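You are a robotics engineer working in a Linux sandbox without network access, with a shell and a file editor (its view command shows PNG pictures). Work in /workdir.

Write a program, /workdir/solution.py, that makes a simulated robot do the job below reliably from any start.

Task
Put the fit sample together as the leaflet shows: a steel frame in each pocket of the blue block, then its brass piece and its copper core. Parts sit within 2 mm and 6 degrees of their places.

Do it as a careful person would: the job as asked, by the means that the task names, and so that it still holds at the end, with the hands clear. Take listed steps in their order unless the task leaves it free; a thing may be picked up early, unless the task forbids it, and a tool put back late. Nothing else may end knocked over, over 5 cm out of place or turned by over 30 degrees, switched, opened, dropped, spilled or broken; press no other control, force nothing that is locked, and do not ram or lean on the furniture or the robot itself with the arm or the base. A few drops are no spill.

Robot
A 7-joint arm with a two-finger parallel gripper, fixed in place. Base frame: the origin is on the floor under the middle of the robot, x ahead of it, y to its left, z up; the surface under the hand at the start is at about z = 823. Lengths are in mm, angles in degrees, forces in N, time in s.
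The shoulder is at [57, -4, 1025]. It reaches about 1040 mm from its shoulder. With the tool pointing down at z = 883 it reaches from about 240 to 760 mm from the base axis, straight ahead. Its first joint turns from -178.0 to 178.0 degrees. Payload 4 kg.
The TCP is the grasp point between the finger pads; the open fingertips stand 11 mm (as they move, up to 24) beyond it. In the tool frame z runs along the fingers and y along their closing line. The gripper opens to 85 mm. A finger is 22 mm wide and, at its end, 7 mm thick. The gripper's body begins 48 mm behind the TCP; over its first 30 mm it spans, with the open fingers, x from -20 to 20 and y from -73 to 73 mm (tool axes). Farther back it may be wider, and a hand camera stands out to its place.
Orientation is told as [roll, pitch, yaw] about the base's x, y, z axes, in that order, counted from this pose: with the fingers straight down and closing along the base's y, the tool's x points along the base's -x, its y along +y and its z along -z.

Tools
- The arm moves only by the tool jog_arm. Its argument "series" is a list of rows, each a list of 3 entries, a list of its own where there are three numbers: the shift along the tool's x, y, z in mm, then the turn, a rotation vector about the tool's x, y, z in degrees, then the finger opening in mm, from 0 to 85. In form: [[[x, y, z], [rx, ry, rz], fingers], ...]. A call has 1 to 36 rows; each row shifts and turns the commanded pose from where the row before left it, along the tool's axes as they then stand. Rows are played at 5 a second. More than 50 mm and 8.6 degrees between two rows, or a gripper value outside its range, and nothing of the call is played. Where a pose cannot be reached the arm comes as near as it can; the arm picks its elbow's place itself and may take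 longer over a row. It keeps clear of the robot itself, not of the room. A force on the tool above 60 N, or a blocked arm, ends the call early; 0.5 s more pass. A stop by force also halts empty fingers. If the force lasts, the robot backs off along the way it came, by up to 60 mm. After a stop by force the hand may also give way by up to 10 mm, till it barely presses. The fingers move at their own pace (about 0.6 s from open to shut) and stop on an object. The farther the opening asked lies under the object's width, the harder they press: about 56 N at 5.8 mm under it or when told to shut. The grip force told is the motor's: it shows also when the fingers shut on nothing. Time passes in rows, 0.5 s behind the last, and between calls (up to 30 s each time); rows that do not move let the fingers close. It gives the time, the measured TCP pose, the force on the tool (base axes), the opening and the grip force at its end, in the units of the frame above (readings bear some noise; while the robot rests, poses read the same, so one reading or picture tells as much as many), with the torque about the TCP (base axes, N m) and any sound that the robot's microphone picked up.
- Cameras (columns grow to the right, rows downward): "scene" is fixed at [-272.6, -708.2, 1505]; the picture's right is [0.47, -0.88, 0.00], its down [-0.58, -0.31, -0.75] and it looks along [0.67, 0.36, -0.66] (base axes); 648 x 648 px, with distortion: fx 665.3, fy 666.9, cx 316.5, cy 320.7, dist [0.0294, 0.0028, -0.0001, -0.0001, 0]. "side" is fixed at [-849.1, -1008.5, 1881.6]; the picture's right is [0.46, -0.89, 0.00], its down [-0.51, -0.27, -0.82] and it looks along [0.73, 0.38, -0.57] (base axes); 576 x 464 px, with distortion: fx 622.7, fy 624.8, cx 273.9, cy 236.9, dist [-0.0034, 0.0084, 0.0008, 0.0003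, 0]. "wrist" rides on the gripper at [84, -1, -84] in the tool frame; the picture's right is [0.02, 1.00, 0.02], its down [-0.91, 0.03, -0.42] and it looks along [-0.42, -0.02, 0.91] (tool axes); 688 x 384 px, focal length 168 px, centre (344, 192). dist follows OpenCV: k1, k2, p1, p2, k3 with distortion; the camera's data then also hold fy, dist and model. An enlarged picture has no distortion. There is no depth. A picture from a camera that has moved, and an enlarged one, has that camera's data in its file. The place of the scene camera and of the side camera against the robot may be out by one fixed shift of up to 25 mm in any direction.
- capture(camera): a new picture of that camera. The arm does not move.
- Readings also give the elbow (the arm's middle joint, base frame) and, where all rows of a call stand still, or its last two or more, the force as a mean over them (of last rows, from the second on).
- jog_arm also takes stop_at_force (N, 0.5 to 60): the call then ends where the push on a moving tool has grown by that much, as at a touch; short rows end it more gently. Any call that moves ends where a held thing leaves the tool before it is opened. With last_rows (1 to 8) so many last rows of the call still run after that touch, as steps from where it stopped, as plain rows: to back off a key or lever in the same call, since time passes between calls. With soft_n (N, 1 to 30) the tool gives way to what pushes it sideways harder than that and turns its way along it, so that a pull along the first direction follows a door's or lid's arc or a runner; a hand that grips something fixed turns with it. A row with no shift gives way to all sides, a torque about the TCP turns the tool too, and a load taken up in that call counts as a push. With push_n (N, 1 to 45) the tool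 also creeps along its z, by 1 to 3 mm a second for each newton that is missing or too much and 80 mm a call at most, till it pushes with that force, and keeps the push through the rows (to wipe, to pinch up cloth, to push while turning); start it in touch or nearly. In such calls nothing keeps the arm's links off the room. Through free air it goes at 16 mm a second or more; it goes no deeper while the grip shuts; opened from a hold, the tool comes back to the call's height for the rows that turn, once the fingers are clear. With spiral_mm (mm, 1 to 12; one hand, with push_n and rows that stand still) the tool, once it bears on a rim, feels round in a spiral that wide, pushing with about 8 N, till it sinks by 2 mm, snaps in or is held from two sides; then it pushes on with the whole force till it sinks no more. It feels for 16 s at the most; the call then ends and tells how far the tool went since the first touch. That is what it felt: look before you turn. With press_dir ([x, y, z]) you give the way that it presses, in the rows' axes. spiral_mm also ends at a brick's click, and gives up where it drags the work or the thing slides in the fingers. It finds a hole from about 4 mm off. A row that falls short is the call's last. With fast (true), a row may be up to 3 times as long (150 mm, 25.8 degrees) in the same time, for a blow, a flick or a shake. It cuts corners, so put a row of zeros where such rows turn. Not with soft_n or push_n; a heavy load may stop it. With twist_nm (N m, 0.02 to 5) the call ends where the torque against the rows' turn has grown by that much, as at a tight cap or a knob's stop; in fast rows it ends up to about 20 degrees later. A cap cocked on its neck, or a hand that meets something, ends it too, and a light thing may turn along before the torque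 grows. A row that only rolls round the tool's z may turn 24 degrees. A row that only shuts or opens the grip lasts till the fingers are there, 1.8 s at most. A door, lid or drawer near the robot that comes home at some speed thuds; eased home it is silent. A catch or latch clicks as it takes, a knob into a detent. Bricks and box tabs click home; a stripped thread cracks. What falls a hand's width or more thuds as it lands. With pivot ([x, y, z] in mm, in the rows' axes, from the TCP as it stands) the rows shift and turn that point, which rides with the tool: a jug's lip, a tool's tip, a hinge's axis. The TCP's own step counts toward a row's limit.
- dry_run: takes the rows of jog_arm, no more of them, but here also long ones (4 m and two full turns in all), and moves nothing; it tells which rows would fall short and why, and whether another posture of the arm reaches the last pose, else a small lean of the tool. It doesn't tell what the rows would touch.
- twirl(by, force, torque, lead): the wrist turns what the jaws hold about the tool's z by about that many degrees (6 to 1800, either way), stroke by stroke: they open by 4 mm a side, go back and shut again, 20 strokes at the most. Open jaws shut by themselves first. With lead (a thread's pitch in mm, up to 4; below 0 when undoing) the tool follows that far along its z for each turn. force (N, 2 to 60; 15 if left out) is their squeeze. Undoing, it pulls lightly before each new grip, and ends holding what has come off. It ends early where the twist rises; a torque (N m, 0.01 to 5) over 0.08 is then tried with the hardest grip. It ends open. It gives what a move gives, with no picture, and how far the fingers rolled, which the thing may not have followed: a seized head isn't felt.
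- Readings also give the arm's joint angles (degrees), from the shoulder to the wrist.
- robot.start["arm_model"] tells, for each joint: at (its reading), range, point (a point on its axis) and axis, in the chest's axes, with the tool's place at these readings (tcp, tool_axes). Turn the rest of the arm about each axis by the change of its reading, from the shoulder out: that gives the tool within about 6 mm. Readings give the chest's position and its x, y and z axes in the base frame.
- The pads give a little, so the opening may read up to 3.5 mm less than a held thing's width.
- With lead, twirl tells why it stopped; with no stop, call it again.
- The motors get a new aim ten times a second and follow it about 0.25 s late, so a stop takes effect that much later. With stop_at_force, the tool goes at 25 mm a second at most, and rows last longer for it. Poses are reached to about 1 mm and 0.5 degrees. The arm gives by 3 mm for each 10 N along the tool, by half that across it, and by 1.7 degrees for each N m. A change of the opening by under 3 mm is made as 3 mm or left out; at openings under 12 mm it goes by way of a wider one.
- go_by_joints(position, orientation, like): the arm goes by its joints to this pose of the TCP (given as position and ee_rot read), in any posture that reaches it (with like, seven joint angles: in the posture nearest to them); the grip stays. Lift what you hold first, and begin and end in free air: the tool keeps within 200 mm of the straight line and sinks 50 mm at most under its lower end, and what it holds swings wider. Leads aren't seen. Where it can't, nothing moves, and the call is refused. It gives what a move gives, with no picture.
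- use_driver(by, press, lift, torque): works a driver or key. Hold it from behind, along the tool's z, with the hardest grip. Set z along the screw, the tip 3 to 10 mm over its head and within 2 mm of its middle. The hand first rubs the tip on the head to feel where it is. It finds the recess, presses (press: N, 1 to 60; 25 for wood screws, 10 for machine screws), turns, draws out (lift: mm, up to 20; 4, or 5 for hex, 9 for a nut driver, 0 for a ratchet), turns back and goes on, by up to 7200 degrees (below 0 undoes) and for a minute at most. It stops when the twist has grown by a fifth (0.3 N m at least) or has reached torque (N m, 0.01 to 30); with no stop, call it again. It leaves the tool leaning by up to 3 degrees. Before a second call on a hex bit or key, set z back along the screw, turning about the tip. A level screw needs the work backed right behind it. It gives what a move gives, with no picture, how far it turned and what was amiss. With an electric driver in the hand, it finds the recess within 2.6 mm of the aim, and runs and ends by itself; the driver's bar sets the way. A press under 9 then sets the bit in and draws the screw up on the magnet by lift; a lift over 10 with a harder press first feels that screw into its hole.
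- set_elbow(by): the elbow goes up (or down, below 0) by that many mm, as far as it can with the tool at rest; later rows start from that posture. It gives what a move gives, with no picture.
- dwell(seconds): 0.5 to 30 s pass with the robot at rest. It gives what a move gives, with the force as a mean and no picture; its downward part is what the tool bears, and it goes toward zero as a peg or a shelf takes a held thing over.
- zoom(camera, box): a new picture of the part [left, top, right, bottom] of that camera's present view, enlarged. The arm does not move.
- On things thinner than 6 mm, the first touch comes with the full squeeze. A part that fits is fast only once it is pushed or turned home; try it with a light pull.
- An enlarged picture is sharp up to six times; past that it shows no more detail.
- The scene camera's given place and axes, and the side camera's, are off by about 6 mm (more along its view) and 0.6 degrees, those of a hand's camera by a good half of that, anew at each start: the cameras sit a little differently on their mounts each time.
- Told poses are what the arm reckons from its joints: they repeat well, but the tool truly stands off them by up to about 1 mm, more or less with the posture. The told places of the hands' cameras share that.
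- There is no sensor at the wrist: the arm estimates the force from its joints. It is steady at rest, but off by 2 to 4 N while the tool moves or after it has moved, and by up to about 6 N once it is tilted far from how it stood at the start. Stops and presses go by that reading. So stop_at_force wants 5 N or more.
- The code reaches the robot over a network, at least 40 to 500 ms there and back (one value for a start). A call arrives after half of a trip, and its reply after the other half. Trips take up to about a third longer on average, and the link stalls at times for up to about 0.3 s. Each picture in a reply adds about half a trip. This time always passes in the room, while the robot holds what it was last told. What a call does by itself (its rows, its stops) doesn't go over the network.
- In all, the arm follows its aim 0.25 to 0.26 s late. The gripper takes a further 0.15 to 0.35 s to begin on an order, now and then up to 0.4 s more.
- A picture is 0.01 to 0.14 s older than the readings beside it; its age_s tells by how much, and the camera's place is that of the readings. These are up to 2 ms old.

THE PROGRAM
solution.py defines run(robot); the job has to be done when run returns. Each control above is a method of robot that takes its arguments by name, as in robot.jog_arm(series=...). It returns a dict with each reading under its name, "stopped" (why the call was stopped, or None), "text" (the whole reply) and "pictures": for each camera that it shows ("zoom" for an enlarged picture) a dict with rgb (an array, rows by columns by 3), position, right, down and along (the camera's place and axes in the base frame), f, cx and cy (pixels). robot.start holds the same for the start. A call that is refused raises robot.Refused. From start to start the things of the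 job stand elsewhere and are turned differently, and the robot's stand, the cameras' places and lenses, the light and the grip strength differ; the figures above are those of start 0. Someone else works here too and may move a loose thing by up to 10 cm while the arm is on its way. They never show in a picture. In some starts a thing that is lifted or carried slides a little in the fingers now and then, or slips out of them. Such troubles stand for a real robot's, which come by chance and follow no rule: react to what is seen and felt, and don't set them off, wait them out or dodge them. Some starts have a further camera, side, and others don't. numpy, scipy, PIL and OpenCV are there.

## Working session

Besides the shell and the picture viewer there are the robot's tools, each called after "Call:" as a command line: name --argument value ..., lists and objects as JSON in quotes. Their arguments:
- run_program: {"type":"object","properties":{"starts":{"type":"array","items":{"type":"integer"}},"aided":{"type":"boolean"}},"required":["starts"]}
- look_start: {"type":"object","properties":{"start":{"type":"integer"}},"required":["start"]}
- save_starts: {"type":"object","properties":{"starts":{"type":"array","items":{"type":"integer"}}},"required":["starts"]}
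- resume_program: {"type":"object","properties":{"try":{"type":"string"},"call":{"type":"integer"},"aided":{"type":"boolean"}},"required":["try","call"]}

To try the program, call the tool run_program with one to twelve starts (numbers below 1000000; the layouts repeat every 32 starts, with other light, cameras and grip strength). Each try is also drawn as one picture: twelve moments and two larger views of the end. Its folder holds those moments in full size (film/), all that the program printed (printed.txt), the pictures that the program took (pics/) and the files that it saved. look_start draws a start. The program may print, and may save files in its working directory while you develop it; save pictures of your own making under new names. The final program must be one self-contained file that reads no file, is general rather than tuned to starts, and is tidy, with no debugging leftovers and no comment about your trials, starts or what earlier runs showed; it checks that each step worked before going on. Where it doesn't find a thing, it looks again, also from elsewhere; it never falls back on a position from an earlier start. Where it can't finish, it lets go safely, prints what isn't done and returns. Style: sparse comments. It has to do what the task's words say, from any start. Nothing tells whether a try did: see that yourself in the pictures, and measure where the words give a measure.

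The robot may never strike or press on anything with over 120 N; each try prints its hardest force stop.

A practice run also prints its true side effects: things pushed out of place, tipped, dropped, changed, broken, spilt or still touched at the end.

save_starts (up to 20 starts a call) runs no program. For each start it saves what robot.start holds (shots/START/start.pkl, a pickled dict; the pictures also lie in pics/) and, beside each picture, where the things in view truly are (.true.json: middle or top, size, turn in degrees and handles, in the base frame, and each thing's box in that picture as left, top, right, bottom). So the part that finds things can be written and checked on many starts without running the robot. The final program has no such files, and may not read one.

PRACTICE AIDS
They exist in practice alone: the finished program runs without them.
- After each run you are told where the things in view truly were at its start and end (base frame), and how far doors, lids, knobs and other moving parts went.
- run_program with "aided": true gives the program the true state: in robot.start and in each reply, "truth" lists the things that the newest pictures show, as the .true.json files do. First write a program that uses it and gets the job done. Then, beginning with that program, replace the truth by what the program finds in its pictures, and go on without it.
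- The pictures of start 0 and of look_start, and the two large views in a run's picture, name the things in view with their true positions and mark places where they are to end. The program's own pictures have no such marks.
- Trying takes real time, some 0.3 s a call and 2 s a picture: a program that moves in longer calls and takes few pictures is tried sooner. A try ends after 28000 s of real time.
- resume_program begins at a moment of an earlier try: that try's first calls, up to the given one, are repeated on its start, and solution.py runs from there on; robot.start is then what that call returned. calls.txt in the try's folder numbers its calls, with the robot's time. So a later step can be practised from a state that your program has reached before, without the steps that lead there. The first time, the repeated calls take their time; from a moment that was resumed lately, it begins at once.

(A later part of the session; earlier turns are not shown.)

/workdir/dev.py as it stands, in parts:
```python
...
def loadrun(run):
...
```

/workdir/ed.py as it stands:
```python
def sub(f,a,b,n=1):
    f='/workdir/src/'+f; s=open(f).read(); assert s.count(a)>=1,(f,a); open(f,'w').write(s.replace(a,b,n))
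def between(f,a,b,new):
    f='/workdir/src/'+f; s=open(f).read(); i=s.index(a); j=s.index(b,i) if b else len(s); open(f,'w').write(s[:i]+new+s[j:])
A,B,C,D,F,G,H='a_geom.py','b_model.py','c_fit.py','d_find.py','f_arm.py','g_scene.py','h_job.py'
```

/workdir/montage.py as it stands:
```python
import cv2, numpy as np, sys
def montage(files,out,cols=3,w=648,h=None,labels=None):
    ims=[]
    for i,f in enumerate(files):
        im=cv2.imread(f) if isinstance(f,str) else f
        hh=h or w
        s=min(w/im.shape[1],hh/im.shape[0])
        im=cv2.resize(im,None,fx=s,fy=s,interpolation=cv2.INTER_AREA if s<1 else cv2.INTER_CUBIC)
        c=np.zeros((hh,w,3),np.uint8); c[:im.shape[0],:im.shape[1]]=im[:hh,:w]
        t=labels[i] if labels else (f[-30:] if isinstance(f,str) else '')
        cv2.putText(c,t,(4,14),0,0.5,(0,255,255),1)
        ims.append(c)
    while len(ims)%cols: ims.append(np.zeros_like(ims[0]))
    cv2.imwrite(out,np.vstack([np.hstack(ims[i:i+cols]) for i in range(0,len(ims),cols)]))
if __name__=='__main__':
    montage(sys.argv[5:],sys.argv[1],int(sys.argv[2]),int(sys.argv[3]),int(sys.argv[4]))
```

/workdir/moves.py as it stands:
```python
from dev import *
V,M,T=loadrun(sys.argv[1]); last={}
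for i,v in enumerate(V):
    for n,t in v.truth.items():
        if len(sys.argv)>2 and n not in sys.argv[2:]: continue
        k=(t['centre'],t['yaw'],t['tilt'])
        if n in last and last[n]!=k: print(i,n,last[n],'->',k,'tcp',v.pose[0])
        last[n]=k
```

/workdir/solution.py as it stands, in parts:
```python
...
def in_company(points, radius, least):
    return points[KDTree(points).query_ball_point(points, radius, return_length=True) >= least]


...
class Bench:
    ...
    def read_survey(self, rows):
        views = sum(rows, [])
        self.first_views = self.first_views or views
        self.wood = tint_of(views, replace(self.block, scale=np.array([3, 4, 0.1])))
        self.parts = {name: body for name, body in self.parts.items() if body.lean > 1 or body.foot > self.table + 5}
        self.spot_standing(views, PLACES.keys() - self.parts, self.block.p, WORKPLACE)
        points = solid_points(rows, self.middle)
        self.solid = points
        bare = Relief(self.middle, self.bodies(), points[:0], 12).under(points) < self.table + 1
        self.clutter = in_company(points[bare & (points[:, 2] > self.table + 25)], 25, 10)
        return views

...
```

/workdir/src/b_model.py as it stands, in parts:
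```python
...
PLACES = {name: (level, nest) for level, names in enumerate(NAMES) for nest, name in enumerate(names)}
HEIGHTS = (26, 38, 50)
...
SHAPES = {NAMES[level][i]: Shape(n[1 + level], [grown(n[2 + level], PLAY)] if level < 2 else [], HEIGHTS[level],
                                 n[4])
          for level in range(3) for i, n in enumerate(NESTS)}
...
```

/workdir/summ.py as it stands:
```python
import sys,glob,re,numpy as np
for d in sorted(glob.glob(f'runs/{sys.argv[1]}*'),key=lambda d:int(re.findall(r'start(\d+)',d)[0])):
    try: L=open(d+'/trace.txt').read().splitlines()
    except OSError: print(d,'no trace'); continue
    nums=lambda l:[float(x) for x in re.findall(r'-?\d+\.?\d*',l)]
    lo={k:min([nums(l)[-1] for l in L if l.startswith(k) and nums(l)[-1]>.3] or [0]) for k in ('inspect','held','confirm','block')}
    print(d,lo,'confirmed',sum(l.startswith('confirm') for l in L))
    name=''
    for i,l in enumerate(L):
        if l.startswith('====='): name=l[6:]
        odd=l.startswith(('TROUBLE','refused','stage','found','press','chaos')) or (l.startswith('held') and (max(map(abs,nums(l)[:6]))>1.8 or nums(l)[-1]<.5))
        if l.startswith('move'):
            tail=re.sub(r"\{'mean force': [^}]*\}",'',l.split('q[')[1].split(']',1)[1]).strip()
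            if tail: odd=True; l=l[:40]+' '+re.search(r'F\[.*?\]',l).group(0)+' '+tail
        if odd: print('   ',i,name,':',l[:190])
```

View /workdir/my/m.png

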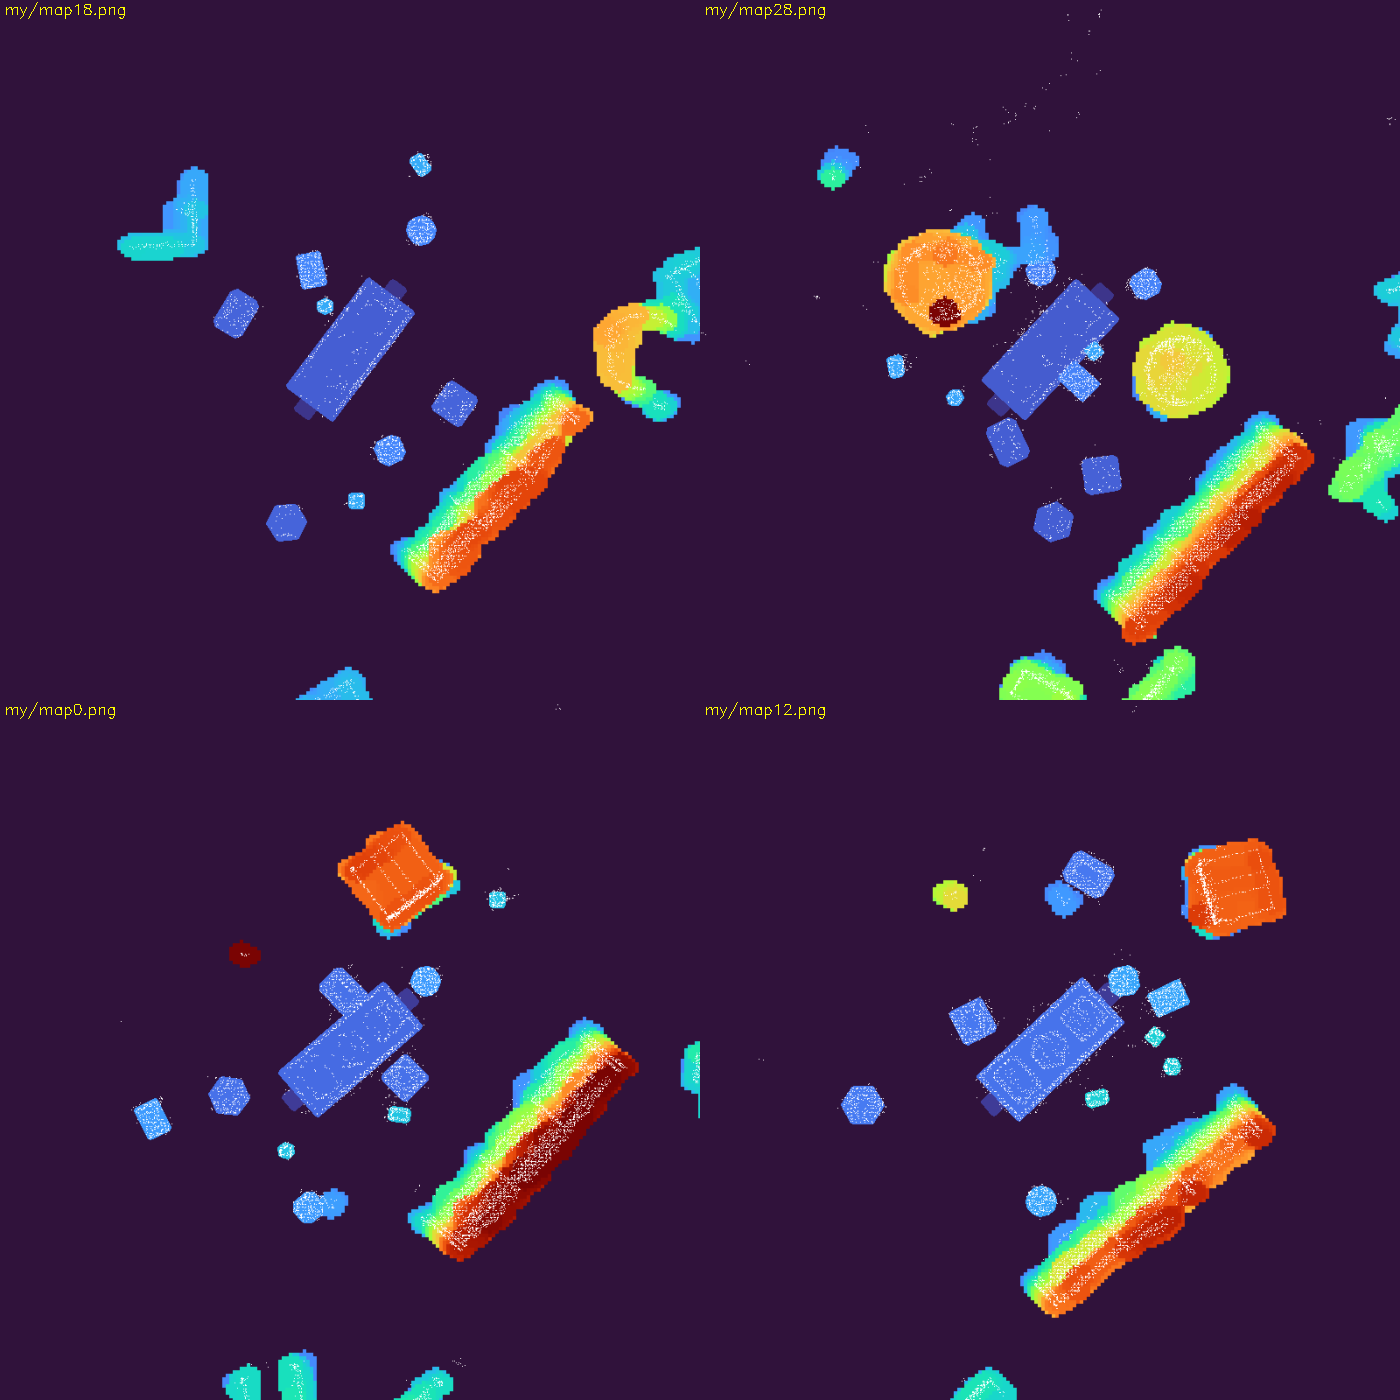

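```bash
cd /workdir && python - <<'E'
from ed import *
sub(G,'self.clutter = in_company(points[bare & (points[:, 2] > self.table + 25)], 25, 10)','self.clutter = in_company(in_company(points[bare & (points[:, 2] > self.table + 25)], 25, 10), 50, 25)')
E
cat src/*.py > solution.py
```

```text
(no output)
```

Call:
run_program --starts '[0,12,18,22,28,3]' --aided true

```text
start 0: the program ran to its end; ended at 552 s after 387 calls; force stops 0; side effects: none; picture: runs/016_start0/film.png
truly, at the start (base frame, mm): square frame middle [463.0, -451.0, 838.0], turned 135.0 degrees; cross piece middle [298.0, -672.0, 844.0], turned 43.0 degrees; square core middle [622.0, -147.0, 851.0], turned 44.0 degrees; hexagon frame middle [163.0, -481.0, 838.0], turned 143.0 degrees; splined piece middle [499.0, -286.0, 844.0], turned -52.0 degrees; hexagon core middle [259.0, -575.0, 851.0], turned 160.0 degrees; oblong frame middle [358.0, -303.0, 838.0], turned -136.0 degrees; waisted piece middle [32.0, -520.0, 844.0], turned -153.0 degrees; oblong core middle [453.0, -515.0, 851.0], turned -97.0 degrees; filter carton middle [448.0, -105.0, 902.0], turned -143.0 degrees
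truly, at the end (base frame, mm): square frame middle [428.0, -353.0, 849.0], turned 131.0 degrees; cross piece middle [428.0, -353.0, 855.0], turned 131.0 degrees; square core middle [428.0, -353.0, 862.0], turned 41.0 degrees; hexagon frame middle [371.0, -402.0, 849.0], turned 161.0 degrees; splined piece middle [371.0, -402.0, 855.0], turned -79.0 degrees; hexagon core middle [370.0, -402.0, 862.0], turned 161.0 degrees; oblong frame middle [315.0, -450.0, 849.0], turned -139.0 degrees; waisted piece middle [315.0, -450.0, 855.0], turned -139.0 degrees; oblong core middle [315.0, -450.0, 862.0], turned -139.0 degrees; filter carton middle [448.0, -105.0, 902.0], turned -143.0 degrees; leaflet middle [700.0, -591.0, 966.0], turned -131.0 degrees
All nine parts are seen in their places.

start 12: the program ran to its end; ended at 713 s after 420 calls; force stops 0; side effects: none; picture: runs/016_start12/film.png
truly, at the start (base frame, mm): square frame middle [256.0, -342.0, 920.0], turned 118.0 degrees; cross piece middle [516.0, -272.0, 927.0], turned -80.0 degrees; square core middle [569.0, -368.0, 934.0], turned 5.0 degrees; hexagon frame middle [66.0, -486.0, 920.0], turned -31.0 degrees; splined piece middle [374.0, -651.0, 927.0], turned -109.0 degrees; hexagon core middle [598.0, -419.0, 934.0], turned -177.0 degrees; oblong frame middle [454.0, -89.0, 920.0], turned 60.0 degrees; waisted piece middle [591.0, -303.0, 927.0], turned 115.0 degrees; oblong core middle [470.0, -474.0, 934.0], turned -72.0 degrees; filter carton middle [709.0, -109.0, 983.0], turned -75.0 degrees
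truly, at the end (base frame, mm): square frame middle [446.0, -336.0, 932.0], turned 133.0 degrees; cross piece middle [446.0, -336.0, 939.0], turned -137.0 degrees; square core middle [447.0, -336.0, 947.0], turned 43.0 degrees; hexagon frame middle [389.0, -390.0, 932.0], turned 43.0 degrees; splined piece middle [389.0, -391.0, 939.0], turned -77.0 degrees; hexagon core middle [389.0, -391.0, 947.0], turned 163.0 degrees; oblong frame middle [333.0, -443.0, 932.0], turned 43.0 degrees; waisted piece middle [333.0, -443.0, 939.0], turned 43.0 degrees; oblong core middle [333.0, -443.0, 947.0], turned -137.0 degrees; leaflet middle [590.0, -696.0, 1065.0], turned -138.0 degrees; filter carton middle [709.0, -109.0, 983.0], turned -75.0 degrees
All nine parts are seen in their places.

start 18: the program ran to its end; ended at 542 s after 331 calls; force stops 0; side effects: none; picture: runs/016_start18/film.png
truly, at the start (base frame, mm): square frame middle [607.0, -409.0, 715.0], turned -125.0 degrees; cross piece middle [495.0, -489.0, 721.0], turned -156.0 degrees; square core middle [437.0, -574.0, 727.0], turned -45.0 degrees; hexagon frame middle [318.0, -612.0, 715.0], turned 93.0 degrees; splined piece middle [549.0, -111.0, 721.0], turned 134.0 degrees; hexagon core middle [384.0, -240.0, 727.0], turned -88.0 degrees; oblong frame middle [232.0, -253.0, 715.0], turned 149.0 degrees; waisted piece middle [360.0, -178.0, 721.0], turned -170.0 degrees; oblong core middle [548.0, 1.0, 727.0], turned 36.0 degrees
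truly, at the end (base frame, mm): square frame middle [473.0, -255.0, 725.0], turned -128.0 degrees; cross piece middle [473.0, -255.0, 730.0], turned -128.0 degrees; square core middle [473.0, -255.0, 736.0], turned -38.0 degrees; hexagon frame middle [428.0, -314.0, 725.0], turned 113.0 degrees; splined piece middle [428.0, -314.0, 730.0], turned 113.0 degrees; hexagon core middle [428.0, -315.0, 736.0], turned -67.0 degrees; oblong frame middle [383.0, -372.0, 725.0], turned -128.0 degrees; waisted piece middle [383.0, -372.0, 730.0], turned -128.0 degrees; oblong core middle [384.0, -372.0, 736.0], turned 53.0 degrees; leaflet middle [705.0, -581.0, 831.0], turned -131.0 degrees
All nine parts are seen in their places.

start 22: the program ran to its end; ended at 463 s after 333 calls; force stops 0; side effects: none; picture: runs/016_start22/film.png
truly, at the start (base frame, mm): square frame middle [623.0, -275.0, 696.0], turned 131.0 degrees; cross piece middle [465.0, -760.0, 702.0], turned -121.0 degrees; square core middle [365.0, -535.0, 707.0], turned 75.0 degrees; hexagon frame middle [682.0, -49.0, 696.0], turned 169.0 degrees; splined piece middle [331.0, -376.0, 702.0], turned 91.0 degrees; hexagon core middle [402.0, -600.0, 707.0], turned 149.0 degrees; oblong frame middle [549.0, -483.0, 696.0], turned -45.0 degrees; waisted piece middle [812.0, -226.0, 702.0], turned -53.0 degrees; oblong core middle [476.0, -149.0, 707.0], turned 81.0 degrees
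truly, at the end (base frame, mm): square frame middle [530.0, -326.0, 705.0], turned 146.0 degrees; cross piece middle [530.0, -326.0, 711.0], turned -124.0 degrees; square core middle [530.0, -326.0, 717.0], turned 56.0 degrees; hexagon frame middle [486.0, -391.0, 705.0], turned 176.0 degrees; splined piece middle [486.0, -391.0, 711.0], turned 116.0 degrees; hexagon core middle [486.0, -391.0, 717.0], turned 116.0 degrees; oblong frame middle [444.0, -454.0, 705.0], turned -124.0 degrees; waisted piece middle [443.0, -454.0, 711.0], turned -124.0 degrees; oblong core middle [443.0, -454.0, 717.0], turned 56.0 degrees
Not done, not seen in place: hexagon core, oblong core.

start 28: the program ran to its end; ended at 643 s after 367 calls; force stops 0; side effects: none; picture: runs/016_start28/film.png
truly, at the start (base frame, mm): square frame middle [623.0, -641.0, 683.0], turned 9.0 degrees; cross piece middle [698.0, -314.0, 689.0], turned 121.0 degrees; square core middle [611.0, -430.0, 694.0], turned 173.0 degrees; hexagon frame middle [541.0, -722.0, 683.0], turned 51.0 degrees; splined piece middle [519.0, -292.0, 689.0], turned -116.0 degrees; hexagon core middle [372.0, -508.0, 694.0], turned 54.0 degrees; oblong frame middle [463.0, -585.0, 683.0], turned -155.0 degrees; waisted piece middle [584.0, -480.0, 689.0], turned -134.0 degrees; oblong core middle [271.0, -455.0, 694.0], turned 10.0 degrees; large round billet middle [347.0, -308.0, 739.0], turned -80.0 degrees
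truly, at the end (base frame, mm): square frame middle [588.0, -371.0, 692.0], turned 47.0 degrees; cross piece middle [588.0, -371.0, 698.0], turned 47.0 degrees; square core middle [588.0, -371.0, 703.0], turned -133.0 degrees; hexagon frame middle [536.0, -426.0, 692.0], turned 107.0 degrees; splined piece middle [536.0, -427.0, 698.0], turned -133.0 degrees; hexagon core middle [536.0, -427.0, 703.0], turned 46.0 degrees; oblong frame middle [486.0, -480.0, 692.0], turned -133.0 degrees; waisted piece middle [486.0, -480.0, 698.0], turned -133.0 degrees; oblong core middle [486.0, -480.0, 703.0], turned 47.0 degrees; large round billet middle [347.0, -308.0, 739.0], turned -80.0 degrees; cutting gel tub middle [758.0, -463.0, 726.0], turned 56.0 degrees
All nine parts are seen in their places.

start 3: the program ran to its end; ended at 422 s after 325 calls; force stops 0; side effects: none; picture: runs/016_start3/film.png
truly, at the start (base frame, mm): square frame middle [294.0, -568.0, 646.0], turned 4.0 degrees; cross piece middle [495.0, -472.0, 651.0], turned 145.0 degrees; square core middle [625.0, -225.0, 657.0], turned -171.0 degrees; hexagon frame middle [566.0, -436.0, 646.0], turned 161.0 degrees; splined piece middle [628.0, -330.0, 651.0], turned 67.0 degrees; hexagon core middle [323.0, -347.0, 657.0], turned -46.0 degrees; oblong frame middle [371.0, -542.0, 646.0], turned -146.0 degrees; waisted piece middle [492.0, -549.0, 651.0], turned -100.0 degrees; oblong core middle [366.0, -333.0, 657.0], turned 105.0 degrees; large round billet middle [201.0, -430.0, 700.0], turned -157.0 degrees
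truly, at the end (base frame, mm): square frame middle [481.0, -351.0, 655.0], turned 45.0 degrees; cross piece middle [481.0, -351.0, 660.0], turned 135.0 degrees; square core middle [481.0, -351.0, 665.0], turned -135.0 degrees; hexagon frame middle [432.0, -400.0, 655.0], turned -135.0 degrees; splined piece middle [432.0, -401.0, 660.0], turned 45.0 degrees; hexagon core middle [432.0, -401.0, 665.0], turned -75.0 degrees; oblong frame middle [384.0, -448.0, 655.0], turned -135.0 degrees; waisted piece middle [384.0, -449.0, 660.0], turned 45.0 degrees; oblong core middle [384.0, -448.0, 665.0], turned 46.0 degrees; large round billet middle [201.0, -430.0, 700.0], turned -157.0 degrees; leaflet middle [617.0, -664.0, 744.0], turned -129.0 degrees
Not done, not seen in place: waisted piece, square core.
```

```bash
cd /workdir && python summ.py 016; for s in 22 3 0; do grep confirm runs/016_start$s/trace.txt | tail -9; echo; done
```

```text
runs/016_start0 {'inspect': 0.74, 'held': 0.69, 'confirm': 0.72, 'block': 0.71} confirmed 18
    160 hexagon frame : move [ 162.69 -481.39  873.63] [ 0.41 -0 F[0.1, 0.3, 2.6] stopped in row 3: the held thing left the tool; the commanded pose is now the measured one {'stopped in row 3': 'the held thing left
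    162 hexagon frame : TROUBLE Trouble('the hexagon frame is not where it should be')
    190 hexagon frame : found hexagon frame 0.72 (array([ 171.67, -478.5 ,  836.96]), 0.3242503284764643, -1.5914807817921428, True)
    318 cross piece : move [ 428.85 -352.49  924.61] [ -16.85  F[0.3, 1.9, 1.8] the held thing left the tool; the commanded pose is now the measured one
    320 cross piece : TROUBLE Trouble('the cross piece is not where it should be')
    348 cross piece : found cross piece 0.71 (array([ 404.98, -540.81,  844.28]), 0.5063892727647734, -1.057811238197928, True)
runs/016_start3 {'inspect': 0.77, 'held': 0.69, 'confirm': 0.7, 'block': 0.71} confirmed 18
    334 splined piece : move [ 431.8  -401.    690.55] [-0.2   0 F[-1.0, 0.3, -1.6] stopped in row 4: the force on the tool changed by as much as was asked; the commanded pose now lies on the row's line, as far alo
    366 splined piece : move [ 432.4  -400.9   690.62] [-0.2   0 F[-2.4, 1.5, 0.6] stopped in row 4: the force on the tool changed by as much as was asked; the commanded pose now lies on the row's line, as far alon
    370 splined piece : move [ 432.4 -400.8  701.7] [ -1.8   0.9 F[0.1, 0.4, -1.7] stopped in row 4: it sank and bears again, or is held from two sides; the commanded pose is now the measured one
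runs/016_start12 {'inspect': 0.67, 'held': 0.59, 'confirm': 0.67, 'block': 0.73} confirmed 18
    151 hexagon frame : TROUBLE Trouble('the hexagon frame is not where it should be')
    177 hexagon frame : found hexagon frame 0.69 (array([  22.55, -428.46,  920.14]), 0.11931377899823499, 0.08995981608859438, True)
    251 oblong frame : move [ 334.64 -447.59  995.2 ] [100.36 1 F[-1.3, -2.8, 0.1] the held thing left the tool; the commanded pose is now the measured one
    253 oblong frame : TROUBLE Trouble('the oblong frame is not where it should be')
    281 oblong frame : found oblong frame 0.75 (array([ 460.01, -251.08,  919.5 ]), 1.3508084096144992, -1.3970723066307755, True)
    282 oblong frame : stage True 39 60.79 39.83 55.83 [  0. -20.   0.] [-24.18  47.54   0.    54.03  11.1   95.1   33.47]
    288 oblong frame : stage True 64 51.02 39.83 55.83 [ -0. -10.  -0.] [-27.17  40.18   0.    65.4    6.12  82.43  36.25]
    292 oblong frame : stage True 56 55.90 39.83 55.83 [ -0. -15.  -0.] [-25.56  43.67   0.    59.8    8.73  88.8   34.76]
    303 oblong frame : move [ 518.96 -271.5  1004.54] [ -0.06   F[-0.1, -1.7, -0.5] stopped in row 5: the held thing left the tool; the commanded pose is now the measured one {'stopped in row 5': 'the held thing l
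    305 oblong frame : TROUBLE Trouble('the cross piece is not where it should be')
    333 oblong frame : found cross piece 0.69 (array([ 514.96, -272.88,  926.85]), 0.8436346675691351, -0.814502203344432, True)
    334 oblong frame : stage True 47 55.91 39.89 55.89 [ -0. -15.  -0.] [-25.62  43.67   0.    59.93   8.78  88.63  34.97]
    340 oblong frame : stage True 58 55.92 39.89 55.89 [ -0. -15.  -0.] [-25.6   43.75   0.    59.68   8.79  88.8   35.04]
    705 oblong core : held [ 0.43  0.15 17.64] [ 0.11 -1.46  0.23] 0.75
runs/016_start18 {'inspect': 0.8, 'held': 0.69, 'confirm': 0.73, 'block': 0.76} confirmed 18
    513 hexagon core : held [-0.41 -0.3   0.8 ] [-0.31  2.96 -0.03] 0.73
    528 hexagon core : held [-0.19 -0.05 -0.02] [-0.13 -2.22  0.24] 0.69
runs/016_start22 {'inspect': 0.75, 'held': 0.66, 'confirm': 0.71, 'block': 0.73} confirmed 18
    154 hexagon frame : TROUBLE Trouble('the hexagon frame is not where it should be')
    180 hexagon frame : found hexagon frame 0.70 (array([730.51, -68.72, 695.35]), 0.022781618217646106, -0.7239325668617766, True)
runs/016_start28 {'inspect': 0.79, 'held': 0.75, 'confirm': 0.75, 'block': 0.72} confirmed 18
    127 square frame : refused it found no way there; nothing moved
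    128 square frame : refused it found no way there; nothing moved
    135 square frame : held [-4.3  -0.12  4.52] [ 0.08 -2.69  0.06] 0.85
    226 oblong frame : TROUBLE Trouble('the oblong frame is not where it should be')
    252 oblong frame : found oblong frame 0.72 (array([ 391.11, -590.28,  682.63]), 1.005277064850257, -1.674613877846241, True)
confirm [ 0.45 -0.34  1.72] 0.91
confirm [ 0.37 -0.06  1.21] 0.83
confirm [0.63 0.01 2.26] 0.73
confirm [-0.11  0.5   0.33] 0.88
confirm [-0.09  0.49  1.65] 0.83
confirm [ 0.43 -0.    4.64] 0.80
confirm [0.03 0.56 1.8 ] 0.88
confirm [-0.18  0.22  2.32] 0.87
confirm [ 0.1  -0.17  4.16] 0.78

confirm [-0.17 -0.08 -1.51] 0.87
confirm [-0.71  0.13 -1.83] 0.84
confirm [ 0.32 -0.71  2.93] 0.84
confirm [-0.08  0.24 -1.4 ] 0.87
confirm [ 0.03 -0.03 -1.8 ] 0.86
confirm [ 0.12 -0.33 -1.19] 0.70
confirm [ 0.32  0.31 -1.78] 0.86
confirm [ 0.12  0.09 -2.53] 0.83
confirm [ 0.27 -0.01 -1.2 ] 0.81

confirm [-0.21 -0.26 -1.56] 0.83
confirm [-0.43 -0.16 -0.57] 0.86
confirm [-0.59 -0.22 -0.47] 0.72
confirm [-0.42  0.53 -0.41] 0.85
confirm [-0.69  0.96 -1.63] 0.84
confirm [-0.9   1.01 -0.09] 0.77
confirm [-0.69  0.75 -1.69] 0.83
confirm [-0.28  0.34  0.32] 0.89
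confirm [-0.42  0.27  1.13] 0.80
```

```bash
cd /workdir && sed -n '305,385p' runs/016_start3/trace.txt | grep -v "^jog\|^picture" | cut -c1-210; python moves.py 016_start3 "splined piece" "hexagon frame" | tail -8
```

```text
move [ 627.6  -329.63  705.4 ] [0.4  0.23 0.1 ] 0.41 t250.6 F[-0.3, 0.3, 0.3] T[-0.24, -0.09, 0.02] w53.6 g0.0 q[-30, 68, 0, 54, 0, 58, 7]  
move [ 627.6  -329.63  672.13] [ 0.2   0.13 -0.93] 0.42 t252.6 F[-0.3, 1.4, -0.6] T[-0.42, -0.09, 0.08] w53.6 g0.0 q[-30, 71, 0, 53, 0, 55, 7]  
inspect [-0.1   0.11  0.08] [0. 0. 0.] [0.93 0.93 0.87] -1.06 0.79
move [ 627.6  -329.63  672.13] [ 0.3  -0.07 -0.53] 0.41 t254.2 F[0.0, 0.8, -0.4] T[-0.31, -0.04, 0.1] w36.8 g42.0 q[-30, 71, 0, 54, 0, 55, 7]  {'mean force': [-0.32, 1.41, -0.61]}
width 37.17 36.80
move [ 627.6  -329.63  689.31] [ 0.3   0.53 -1.21] 0.42 t255.3 F[0.3, 0.4, -3.4] T[-0.2, 0.23, -0.11] w36.8 g41.5 q[-30, 70, 0, 54, 0, 57, 7]  
held [-0.11  0.08  0.03] [0.03 0.01 0.  ] 0.82
move [ 632.23 -331.61  728.1 ] [0.27 0.11 0.  ] 0.10 t256.6 F[0.0, 1.0, -1.8] T[-0.38, 0.04, 0.01] w36.8 g41.6 q[-30, 67, 0, 52, 0, 61, 7]  
move [ 435.72 -404.4   728.1 ] [ 0.08  0.3  -0.3 ] 0.13 t258.8 F[-0.2, 1.5, -1.8] T[-0.31, -0.17, -0.06] w36.8 g41.5 q[-47, 54, 0, 84, 0, 42, 3]  
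move [ 432.31 -400.74  720.74] [-0.61  0.14 -0.34] 0.13 t259.7 F[-0.2, -0.3, -2.0] T[-0.03, -0.16, -0.06] w36.8 g42.0 q[-47, 54, 0, 85, 0, 40, 3]  
held [ 0.23 -0.21 -0.02] [-0.01 -0.18 -0.07] 0.80
line up [-0.22  0.26 -0.63] [  0.03   0.17 -12.96] 0.26
move [ 431.73 -400.43  720.4 ] [ 0.17 -0.27  0.3 ] 0.26 t260.9 F[-0.2, -0.4, -2.1] T[-0.03, -0.15, -0.05] w36.8 g41.6 q[-47, 54, 0, 85, 0, 40, 3]  
move [ 431.73 -400.43  707.44] [-0.03 -0.17 -0.44] 0.26 t262.3 F[-0.3, 0.6, -1.7] T[-0.3, -0.19, 0.0] w36.8 g41.5 q[-47, 56, 0, 85, 0, 39, 3]  
held [-0.04  0.15 -0.02] [0.03 0.09 0.04] 0.80
line up [-0.48  0.34 -0.73] [-0.07  0.32  0.32] 0.18
move [ 431.73 -400.43  699.44] [ 0.07 -0.57  2.26] 0.26 t264.5 F[-1.3, 1.9, 2.2] T[-0.29, -0.24, 0.09] w36.8 g42.1 q[-47, 56, 0, 85, 0, 39, 3]  
dwell [ 431.73 -400.43  699.44] [ 0.07 -0.57  2.26] 0.26 t265.6 F[-1.0, 1.9, 2.8] T[-0.4, -0.18, 0.06] w36.8 g41.3 q[-47, 56, 0, 85, 0, 38, 3]  {'mean force': [-1.03, 1.9, 2.71]}
move [ 431.8  -401.    690.55] [-0.2   0.9   9.85] 0.20 t267.2 F[-1.0, 0.3, -1.6] T[-0.16, -0.15, -0.02] w36.8 g41.9 q[-47, 57, 0, 85, 0, 39, 3] stopped in row 4: the force on the tool changed by as much as was
dwell [ 431.8  -401.    690.55] [ 0.4  -0.1  11.95] 0.10 t268.3 F[-0.8, -0.2, -1.3] T[-0.17, -0.23, 0.06] w36.8 g42.6 q[-47, 56, 0, 85, 0, 38, 3]  {'mean force': [-1.39, 0.79, -1.63]}
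lowered 11.93
move [ 432.2  -401.1   720.72] [-0.5   0.8  -0.62] 0.10 t269.7 F[0.2, -0.1, -3.2] T[-0.04, -0.17, -0.07] w36.8 g42.0 q[-47, 54, 0, 85, 0, 40, 3]  
move [ 432.12 -400.63  720.7 ] [-0.32  0.13 -0.2 ] 0.18 t270.5 F[0.1, -0.1, -3.2] T[-0.06, -0.16, -0.1] w36.8 g41.6 q[-47, 54, 0, 85, 0, 40, 3]  
held [ 0.04 -0.04  0.11] [ 0.02 -0.05 -0.09] 0.80
line up [-0.28  0.18 -0.61] [ -0.03   0.08 -12.95] 0.27
move [ 431.77 -400.42  720.5 ] [ 0.13 -0.08  0.  ] 0.27 t271.8 F[0.2, -0.1, -3.2] T[-0.04, -0.18, -0.09] w36.8 g41.3 q[-47, 54, 0, 85, 0, 40, 3]  
move [ 431.77 -400.42  707.55] [ 0.43 -0.48 -0.35] 0.27 t273.2 F[-0.1, 0.4, -2.3] T[-0.18, -0.05, -0.01] w36.8 g42.0 q[-47, 56, 0, 85, 0, 39, 3]  
move [ 431.77 -400.42  707.55] [-0.97  0.22  0.65] 0.30 t274.2 F[0.4, -0.6, -2.0] T[0.02, 0.08, -0.07] w36.8 g41.8 q[-47, 56, 1, 85, -1, 39, 3]  
move [ 431.77 -400.42  707.55] [ 0.63  0.12 -0.15] 0.41 t275.1 F[-0.9, 1.0, -1.0] T[-0.23, -0.12, -0.09] w36.8 g41.5 q[-47, 56, 0, 85, -1, 38, 3]  
move [ 431.77 -400.42  707.55] [ 0.13 -0.18  0.35] 0.57 t276.1 F[-0.5, 1.1, -1.9] T[-0.13, -0.03, -0.15] w36.8 g42.0 q[-46, 56, 1, 85, 0, 39, 3]  
held [-0.27 -0.18 -0.45] [0.09 0.04 0.11] 0.81
line up [-0.37  0.52 -0.38] [-0.12  0.21 -0.56] 0.46
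move [ 431.78 -400.39  707.34] [ 0.42  0.19 -0.84] 0.34 t277.5 F[-0.6, 1.1, -2.1] T[-0.25, -0.01, -0.07] w36.8 g41.1 q[-47, 56, 0, 85, -1, 39, 3]  
move [ 431.78 -400.39  707.34] [-0.88  0.59  0.96] 0.37 t278.5 F[0.0, 1.0, -1.5] T[-0.23, -0.07, -0.06] w36.8 g41.1 q[-47, 56, 1, 85, -1, 39, 3]  
move [ 431.78 -400.39  707.34] [ 0.52 -0.21 -0.14] 0.57 t279.5 F[-0.8, 0.8, -1.3] T[-0.39, -0.07, 0.03] w36.8 g41.7 q[-47, 56, 1, 86, -1, 38, 3]  
move [ 431.78 -400.39  699.34] [ 0.62 -0.51  2.56] 0.59 t281.3 F[-1.5, 0.8, 4.0] T[0.05, 0.02, 0.0] w36.8 g41.9 q[-47, 56, 0, 86, -1, 38, 3]  
dwell [ 431.78 -400.39  699.34] [ 0.62 -0.51  2.56] 0.59 t282.4 F[-1.5, 0.8, 3.9] T[0.06, 0.03, -0.01] w36.8 g41.6 q[-47, 56, 0, 86, -1, 38, 3]  {'mean force': [-1.5, 0.78, 3.98]}
move [ 432.4  -400.9   690.62] [-0.2   0.2  10.98] 0.10 t284.0 F[-2.4, 1.5, 0.6] T[-0.24, -0.17, -0.06] w36.8 g42.1 q[-47, 56, 1, 86, -1, 38, 3] stopped in row 4: the force on the tool changed by as much as was
dwell [ 432.4  -400.9   690.62] [ 0.    0.1  11.08] 0.20 t285.1 F[-2.0, 1.2, 0.0] T[-0.25, -0.14, -0.08] w36.8 g41.6 q[-47, 56, 1, 86, -1, 38, 3]  {'mean force': [-2.21, 1.27, 0.17]}
lowered 10.99
move [ 432.4 -400.8  701.7] [ -1.8   0.9 -12.6] 0.33 t289.6 F[0.1, 0.4, -1.7] T[-0.15, -0.04, -0.04] w36.8 g41.6 q[-47, 58, 1, 86, -1, 36, 3] stopped in row 4: it sank and bears again, or is held from two sides
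dwell [ 432.4 -400.8  701.7] [ -1.8   0.8 -12.6] 0.33 t290.8 F[-0.3, 0.4, -2.2] T[-0.14, -0.02, -0.04] w36.8 g41.6 q[-47, 58, 1, 86, -1, 36, 3]  {'mean force': [-0.18, 0.42, -2.12]}
move [ 430.6 -400.   689.1] [0.1 0.  0.1] 0.00 t291.5 F[-0.3, 0.4, -2.2] T[-0.14, -0.01, -0.03] w36.8 g41.5 q[-47, 58, 1, 86, -1, 36, 3]  {'mean force': [-0.33, 0.35, -2.22]}
lowered -1.41
move [ 430.6 -400.   689.1] [0.2 0.  0.2] 0.00 t292.9 F[-0.5, 0.6, 0.2] T[-0.18, -0.05, -0.03] w46.4 g0.0 q[-47, 58, 1, 86, -1, 36, 3]  {'mean force': [-0.45, 0.47, -0.45]}
move [ 430.6  -400.    723.43] [0.3  0.5  0.17] 0.00 t294.5 F[-0.5, 1.0, -0.7] T[-0.29, -0.18, -0.07] w46.4 g0.1 q[-47, 54, 1, 86, -1, 40, 3]  
confirm [-0.74  0.9  -1.38] 0.79
===== waisted piece
grasp 44 29.88 20.88 27.44 43.44 [0. 0. 0.] [ -51.83   78.08    0.     35.9    -0.     66.02 -138.12]
move [ 430.6  -400.    723.43] [ 0.3   0.4  -0.23] 0.00 t295.8 F[-0.5, 1.0, -0.8] T[-0.29, -0.19, -0.08] w43.2 g0.0 q[-47, 54, 1, 86, -1, 40, 3]  {'mean force': [-0.5, 0.99, -0.74]}
64 splined piece ([628.0, -330.0, 651.0], 67.0, 0) -> ([628.0, -329.0, 668.0], 67.0, 0) tcp [ 627.9 -329.1  688.1]
65 splined piece ([628.0, -329.0, 668.0], 67.0, 0) -> ([432.0, -401.0, 700.0], 45.0, 0) tcp [ 431.7 -400.6  720.4]
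66 splined piece ([432.0, -401.0, 700.0], 45.0, 0) -> ([432.0, -401.0, 687.0], 45.0, 0) tcp [ 431.7 -400.6  707. ]
67 hexagon frame ([431.0, -400.0, 655.0], -135.0, 0) -> ([432.0, -400.0, 655.0], -135.0, 0) tcp [ 431.8 -400.5  720.5]
67 splined piece ([432.0, -401.0, 687.0], 45.0, 0) -> ([432.0, -401.0, 700.0], 45.0, 0) tcp [ 431.8 -400.5  720.5]
68 splined piece ([432.0, -401.0, 700.0], 45.0, 0) -> ([432.0, -401.0, 688.0], 45.0, 1) tcp [ 431.9 -400.6  707.9]
69 splined piece ([432.0, -401.0, 688.0], 45.0, 1) -> ([432.0, -400.0, 660.0], 45.0, 0) tcp [ 430.9 -399.5  723.6]
87 splined piece ([432.0, -400.0, 660.0], 45.0, 0) -> ([432.0, -401.0, 660.0], 45.0, 0) tcp [ 433.7 -401.3  740.8]
```

```bash
cd /workdir && sed -n '282,306p' runs/016_start12/trace.txt | grep -v "^jog\|^picture" | cut -c1-210; sed -n '112,140p' runs/016_start28/trace.txt | grep -v "^jog\|^picture" | cut -c1-210
```

```text
found oblong frame 0.75 (array([ 460.01, -251.08,  919.5 ]), 1.3508084096144992, -1.3970723066307755, True)
stage True 39 60.79 39.83 55.83 [  0. -20.   0.] [-24.18  47.54   0.    54.03  11.1   95.1   33.47]
move [ 427.43 -328.45 1030.14] [-0.13  0.05  0.36] 0.20 t344.9 F[0.1, -2.3, 0.1] T[0.3, 0.05, 0.4] w55.9 g0.0 q[-56, 35, -2, 65, -20, 93, 123]  {'mean force': [0.12, -2.32, 0.2]}
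move [ 519.75 -271.42  987.04] [-0.05  0.32 -0.14] 0.18 t350.4 F[-0.1, -0.8, 0.3] T[0.04, -0.13, 0.02] w55.9 g0.1 q[-24, 46, 0, 50, 11, 100, 35]  
inspect [0.75 0.12 1.98] [0.   0.   0.39] [1.05 1.05 1.21] 0.91 0.77
stage True 64 51.02 39.83 55.83 [ -0. -10.  -0.] [-27.17  40.18   0.    65.4    6.12  82.43  36.25]
move [ 517.9  -271.73  989.13] [-0.2   0.33 -0.43] 0.01 t352.9 F[-1.8, -1.5, -0.5] T[0.25, -0.2, 0.09] w55.9 g0.0 q[-27, 39, 0, 62, 6, 87, 37]  
inspect [-0.17  0.01 -0.23] [0.   0.   0.02] [1.05 1.05 1.21] 0.64 0.75
stage True 56 55.90 39.83 55.83 [ -0. -15.  -0.] [-25.56  43.67   0.    59.8    8.73  88.8   34.76]
move [ 518.96 -271.5   988.7 ] [ 0.14 -0.    0.5 ] 0.23 t355.0 F[-1.9, -1.5, 0.0] T[0.17, -0.14, 0.15] w55.9 g0.1 q[-25, 42, 1, 56, 8, 93, 36]  
move [ 518.96 -271.5   956.99] [ 0.24 -0.7  -0.19] 0.21 t357.2 F[-1.5, -2.0, -0.2] T[0.19, -0.21, 0.12] w55.9 g0.2 q[-25, 44, 1, 60, 8, 88, 35]  
inspect [ 0.05  0.01 -0.02] [ 0.  0. -0.] [1.05 1.05 1.21] 0.54 0.74
move [ 518.96 -271.5   956.99] [ 0.34 -0.7   0.31] 0.22 t360.0 F[-1.7, -2.2, 0.0] T[0.16, -0.22, 0.1] w39.5 g28.8 q[-25, 44, 1, 60, 8, 88, 35]  {'mean force': [-1.68, -1.98, -0.08]}
width 39.83 39.50
move [ 518.96 -271.5  1004.54] [ -0.06  -0.6  -12.24] 0.14 t361.6 F[-0.1, -1.7, -0.5] T[0.2, -0.05, -0.16] w29.6 g0.1 q[-25, 42, 1, 56, 8, 94, 36] stopped in row 5: the held thing left the tool; the commanded p
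dwell [ 518.96 -271.5  1004.54] [ -0.16  -0.6  -12.34] 0.02 t362.9 F[-0.7, -1.7, -1.0] T[0.17, -0.03, -0.03] w0.0 g23.0 q[-25, 42, 1, 55, 8, 94, 36]  {'mean force': [-0.82, -1.67, -0.98]}
TROUBLE Trouble('the cross piece is not where it should be')
inspect [-0.07 -0.04 -0.07] [ 0.    0.   -0.02] [1.   1.   0.92] -0.25 0.87
move [ 622.27 -631.5   701.78] [ 0.03 -0.3   0.32] 0.38 t178.3 F[-0.6, -0.1, 0.6] T[-0.04, -0.08, -0.1] w51.7 g67.9 q[-40, 80, 0, 40, 45, 37, -72]  {'mean force': [-0.58, -0.9, 2.71]}
width 51.78 51.70
move [ 622.27 -631.5   719.16] [ 0.13 -1.2   0.74] 0.43 t179.9 F[-0.4, -2.2, -1.3] T[0.41, -0.07, 0.01] w51.7 g67.3 q[-40, 78, -1, 40, 44, 38, -71]  
held [-0.41 -0.13  0.27] [-0.    0.2   0.01] 0.83
move [ 625.72 -636.44  773.23] [-2.02  0.44 -4.13] 0.47 t182.0 F[1.0, -0.8, -2.1] T[0.16, 0.17, -0.13] w51.7 g67.5 q[-41, 75, -3, 39, 42, 42, -66]  
dwell [ 625.72 -636.44  773.23] [ 0.08 -0.26 -0.23] 0.00 t183.4 F[0.1, -0.4, -2.1] T[0.18, -0.05, -0.11] w51.7 g67.0 q[-40, 74, -3, 39, 42, 42, -66]  {'mean force': [0.04, -0.52, -1.99]}
move [ 625.72 -636.44  826.57] [-2.32  0.74 -9.17] 0.51 t184.9 F[0.5, -0.1, -2.3] T[0.16, 0.15, -0.03] w51.7 g66.9 q[-40, 71, -1, 39, 38, 45, -62]  
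dwell [ 625.72 -636.44  826.57] [-0.42 -0.16 -0.37] 0.00 t186.3 F[-0.7, -1.9, -1.0] T[0.48, -0.08, -0.04] w51.7 g67.0 q[-40, 70, -1, 39, 38, 45, -62]  {'mean force': [-0.28, -1.3, -1.28]}
move [ 625.72 -636.44  879.9 ] [-1.52  0.24 -4.3 ] 0.43 t187.7 F[1.8, -0.8, -3.4] T[0.21, 0.13, -0.14] w51.7 g67.2 q[-41, 67, -3, 36, 36, 50, -58]  
dwell [ 625.72 -636.44  879.9 ] [ 0.08  0.24 -0.3 ] 0.00 t189.1 F[-0.8, -1.1, -1.1] T[0.28, 0.02, 0.0] w51.7 g66.8 q[-40, 67, -3, 36, 36, 50, -58]  {'mean force': [-0.37, -0.95, -1.22]}
move [ 585.54 -368.17  879.9 ] [-0.14 -0.23  0.3 ] 0.28 t194.2 F[0.7, -0.4, -1.6] T[0.13, 0.06, -0.01] w51.7 g66.5 q[-33, 36, -1, 104, 89, 8, -98]  
refused it found no way there; nothing moved
refused it found no way there; nothing moved
move [ 589.58 -336.56  848.28] [0.12 0.16 0.22] 0.17 t198.1 F[0.1, -0.6, -1.6] T[-0.07, 0.26, 0.0] w51.7 g66.1 q[-31, 38, 0, 105, 51, 2, -61]  
move [ 602.09 -326.03  834.47] [-0.29  0.03 -0.77] 0.40 t200.5 F[-0.1, 0.1, -0.7] T[0.03, 0.14, -0.08] w51.7 g66.6 q[-32, 41, -1, 105, 28, -2, -37]  
move [ 585.54 -368.17  810.62] [-0.44  0.07 -0.92] 0.33 t204.7 F[-0.3, 1.2, -1.6] T[-0.11, 0.2, -0.02] w51.7 g66.4 q[-32, 45, 0, 106, -33, -12, 24]  
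move [ 581.45 -365.3   741.33] [ 0.25 -0.8   1.07] 0.22 t207.3 F[-0.4, 1.6, -1.6] T[-0.21, 0.2, 0.03] w51.7 g67.1 q[-31, 53, 1, 107, -19, -21, 8]  
fits [0.39 0.38 0.38 0.37 0.37] [0.47 0.43 0.43 0.38 0.44]
held [-4.3  -0.12  4.52] [ 0.08 -2.69  0.06] 0.85
line up [ 0.03  0.1  -0.05] [-0.82  1.32 -7.95] 2.50
move [ 580.88 -364.78  742.4 ] [-0.08 -0.42 -0.4 ] 0.38 t209.4 F[-1.1, -0.5, -2.7] T[0.2, -0.03, 0.08] w51.7 g66.4 q[-31, 54, 0, 109, -18, -25, 8]  
```

```bash
cd /workdir && cat > t9.py <<'E'
from dev import *
for run in sorted(glob.glob('runs/'+sys.argv[1]+'*')):
    V,M,T=loadrun(run[5:]); blk=[m for m in M if m[1]=='block'][-1][2][0]
    names={id(s):n for n,s in SHAPES.items()}
    if run.endswith('start0'): print(T['square core'])
    k=np.mean([T[n]['size'][2] for n in PLACES])/38; tab=np.mean([T[n]['centre'][2]-HEIGHTS[PLACES[n][0]]*k/2 for n in PLACES])
    err={}
    for i,tag,bs in M:
        if tag in('inspect','held','found','confirm') and bs and names[id(bs[0].shape)] in V[i].truth:
            err.setdefault(tag,[]).append(bs[0].p-V[i].truth[names[id(bs[0].shape)]]['centre'])
    ks=[bs[0].scale[2] for i,tag,bs in M if tag=='inspect']
    endz=np.mean([[v.truth[n] for v in V if n in v.truth][-1]['centre'][2]-HEIGHTS[PLACES[n][0]]*k/2 for n in PLACES])
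    print(run,'k %.3f blk %.3f parts %.3f  table err %.2f  top-table %.2f/k floor %.2f/k, floor err %.2f'%(k,blk.scale[2],np.median(ks),blk.top-24*blk.scale[2]-tab,(blk.top-tab)/k,(endz-tab)/k,blk.top-14*blk.scale[2]-endz),{t:np.median(e,0) for t,e in err.items()})
E
python t9.py 016; python t9.py 015_start[12] | grep -v "start1[28]\|start2[28]"; python t9.py 014
```

```text
{'name': 'square core', 'centre': [622.0, -147.0, 851.0], 'size': [24.0, 24.0, 56.0], 'yaw': 44.0, 'tilt': 0, 'foot_top_z': [823.0, 879.0]}
runs/016_start0 k 1.114 blk 1.127 parts 1.124  table err 0.57  top-table 24.78/k floor 9.87/k, floor err 0.83 {'inspect': array([ 0.01, -0.08,  0.03]), 'held': array([ 0.16, -0.14, -0.12]), 'confirm': array([ 0.67, -0.68,  0.45]), 'found': array([ 0.83, -1.16, -0.38])}
runs/016_start12 k 1.219 blk 1.224 parts 1.207  table err 0.24  top-table 24.29/k floor 10.12/k, floor err 0.15 {'inspect': array([-0.52,  0.33,  0.63]), 'held': array([-0.49,  0.26,  0.18]), 'confirm': array([-0.62,  0.27,  0.19]), 'found': array([-0.99,  0.12, -0.15])}
runs/016_start18 k 0.956 blk 0.960 parts 0.946  table err 0.08  top-table 24.17/k floor 9.76/k, floor err 0.34 {'inspect': array([0.08, 0.21, 1.39]), 'held': array([0.05, 0.13, 1.26]), 'confirm': array([0.03, 0.26, 1.95])}
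runs/016_start22 k 0.939 blk 0.942 parts 0.936  table err -0.02  top-table 24.07/k floor 9.94/k, floor err 0.07 {'inspect': array([-0.51, -0.87,  1.1 ]), 'held': array([-0.56, -0.69,  0.84]), 'confirm': array([-0.05, -0.57,  1.48]), 'found': array([-0.49, -0.72, -0.65])}
runs/016_start28 k 0.895 blk 0.910 parts 0.910  table err 0.16  top-table 24.59/k floor 10.06/k, floor err 0.26 {'inspect': array([0.14, 0.16, 0.32]), 'held': array([ 0.07, -0.1 , -0.04]), 'confirm': array([ 0.26, -0.07,  0.41]), 'found': array([ 0.11, -0.28, -0.37])}
runs/016_start3 k 0.860 blk 0.868 parts 0.871  table err -0.12  top-table 24.09/k floor 10.08/k, floor err -0.11 {'inspect': array([-0.44,  0.39, -0.82]), 'held': array([-0.47,  0.43, -0.93]), 'confirm': array([-0.21,  0.31, -1.34])}
runs/015_start1 k 0.956 blk 0.951 parts 0.951  table err -0.29  top-table 23.57/k floor 10.11/k, floor err -0.45 {'inspect': array([-0.01, -0.4 ,  0.69]), 'held': array([ 0.13, -0.32,  0.74]), 'confirm': array([ 0.31, -0.51,  0.77])}
runs/015_start2 k 0.842 blk 0.849 parts 0.848  table err -1.01  top-table 23.01/k floor 9.50/k, floor err -0.51 {'inspect': array([ 1.38, -0.72,  0.35]), 'held': array([ 1.26, -1.01,  0.48]), 'confirm': array([ 1.14, -1.17,  0.87])}
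runs/014_start15 k 0.912 blk 0.922 parts 0.914  table err -1.16  top-table 22.99/k floor 9.87/k, floor err -0.94 {'inspect': array([-0.07, -0.06, -0.78]), 'held': array([-0.18, -0.29, -0.73]), 'confirm': array([-0.08, -0.37, -0.43])}
```

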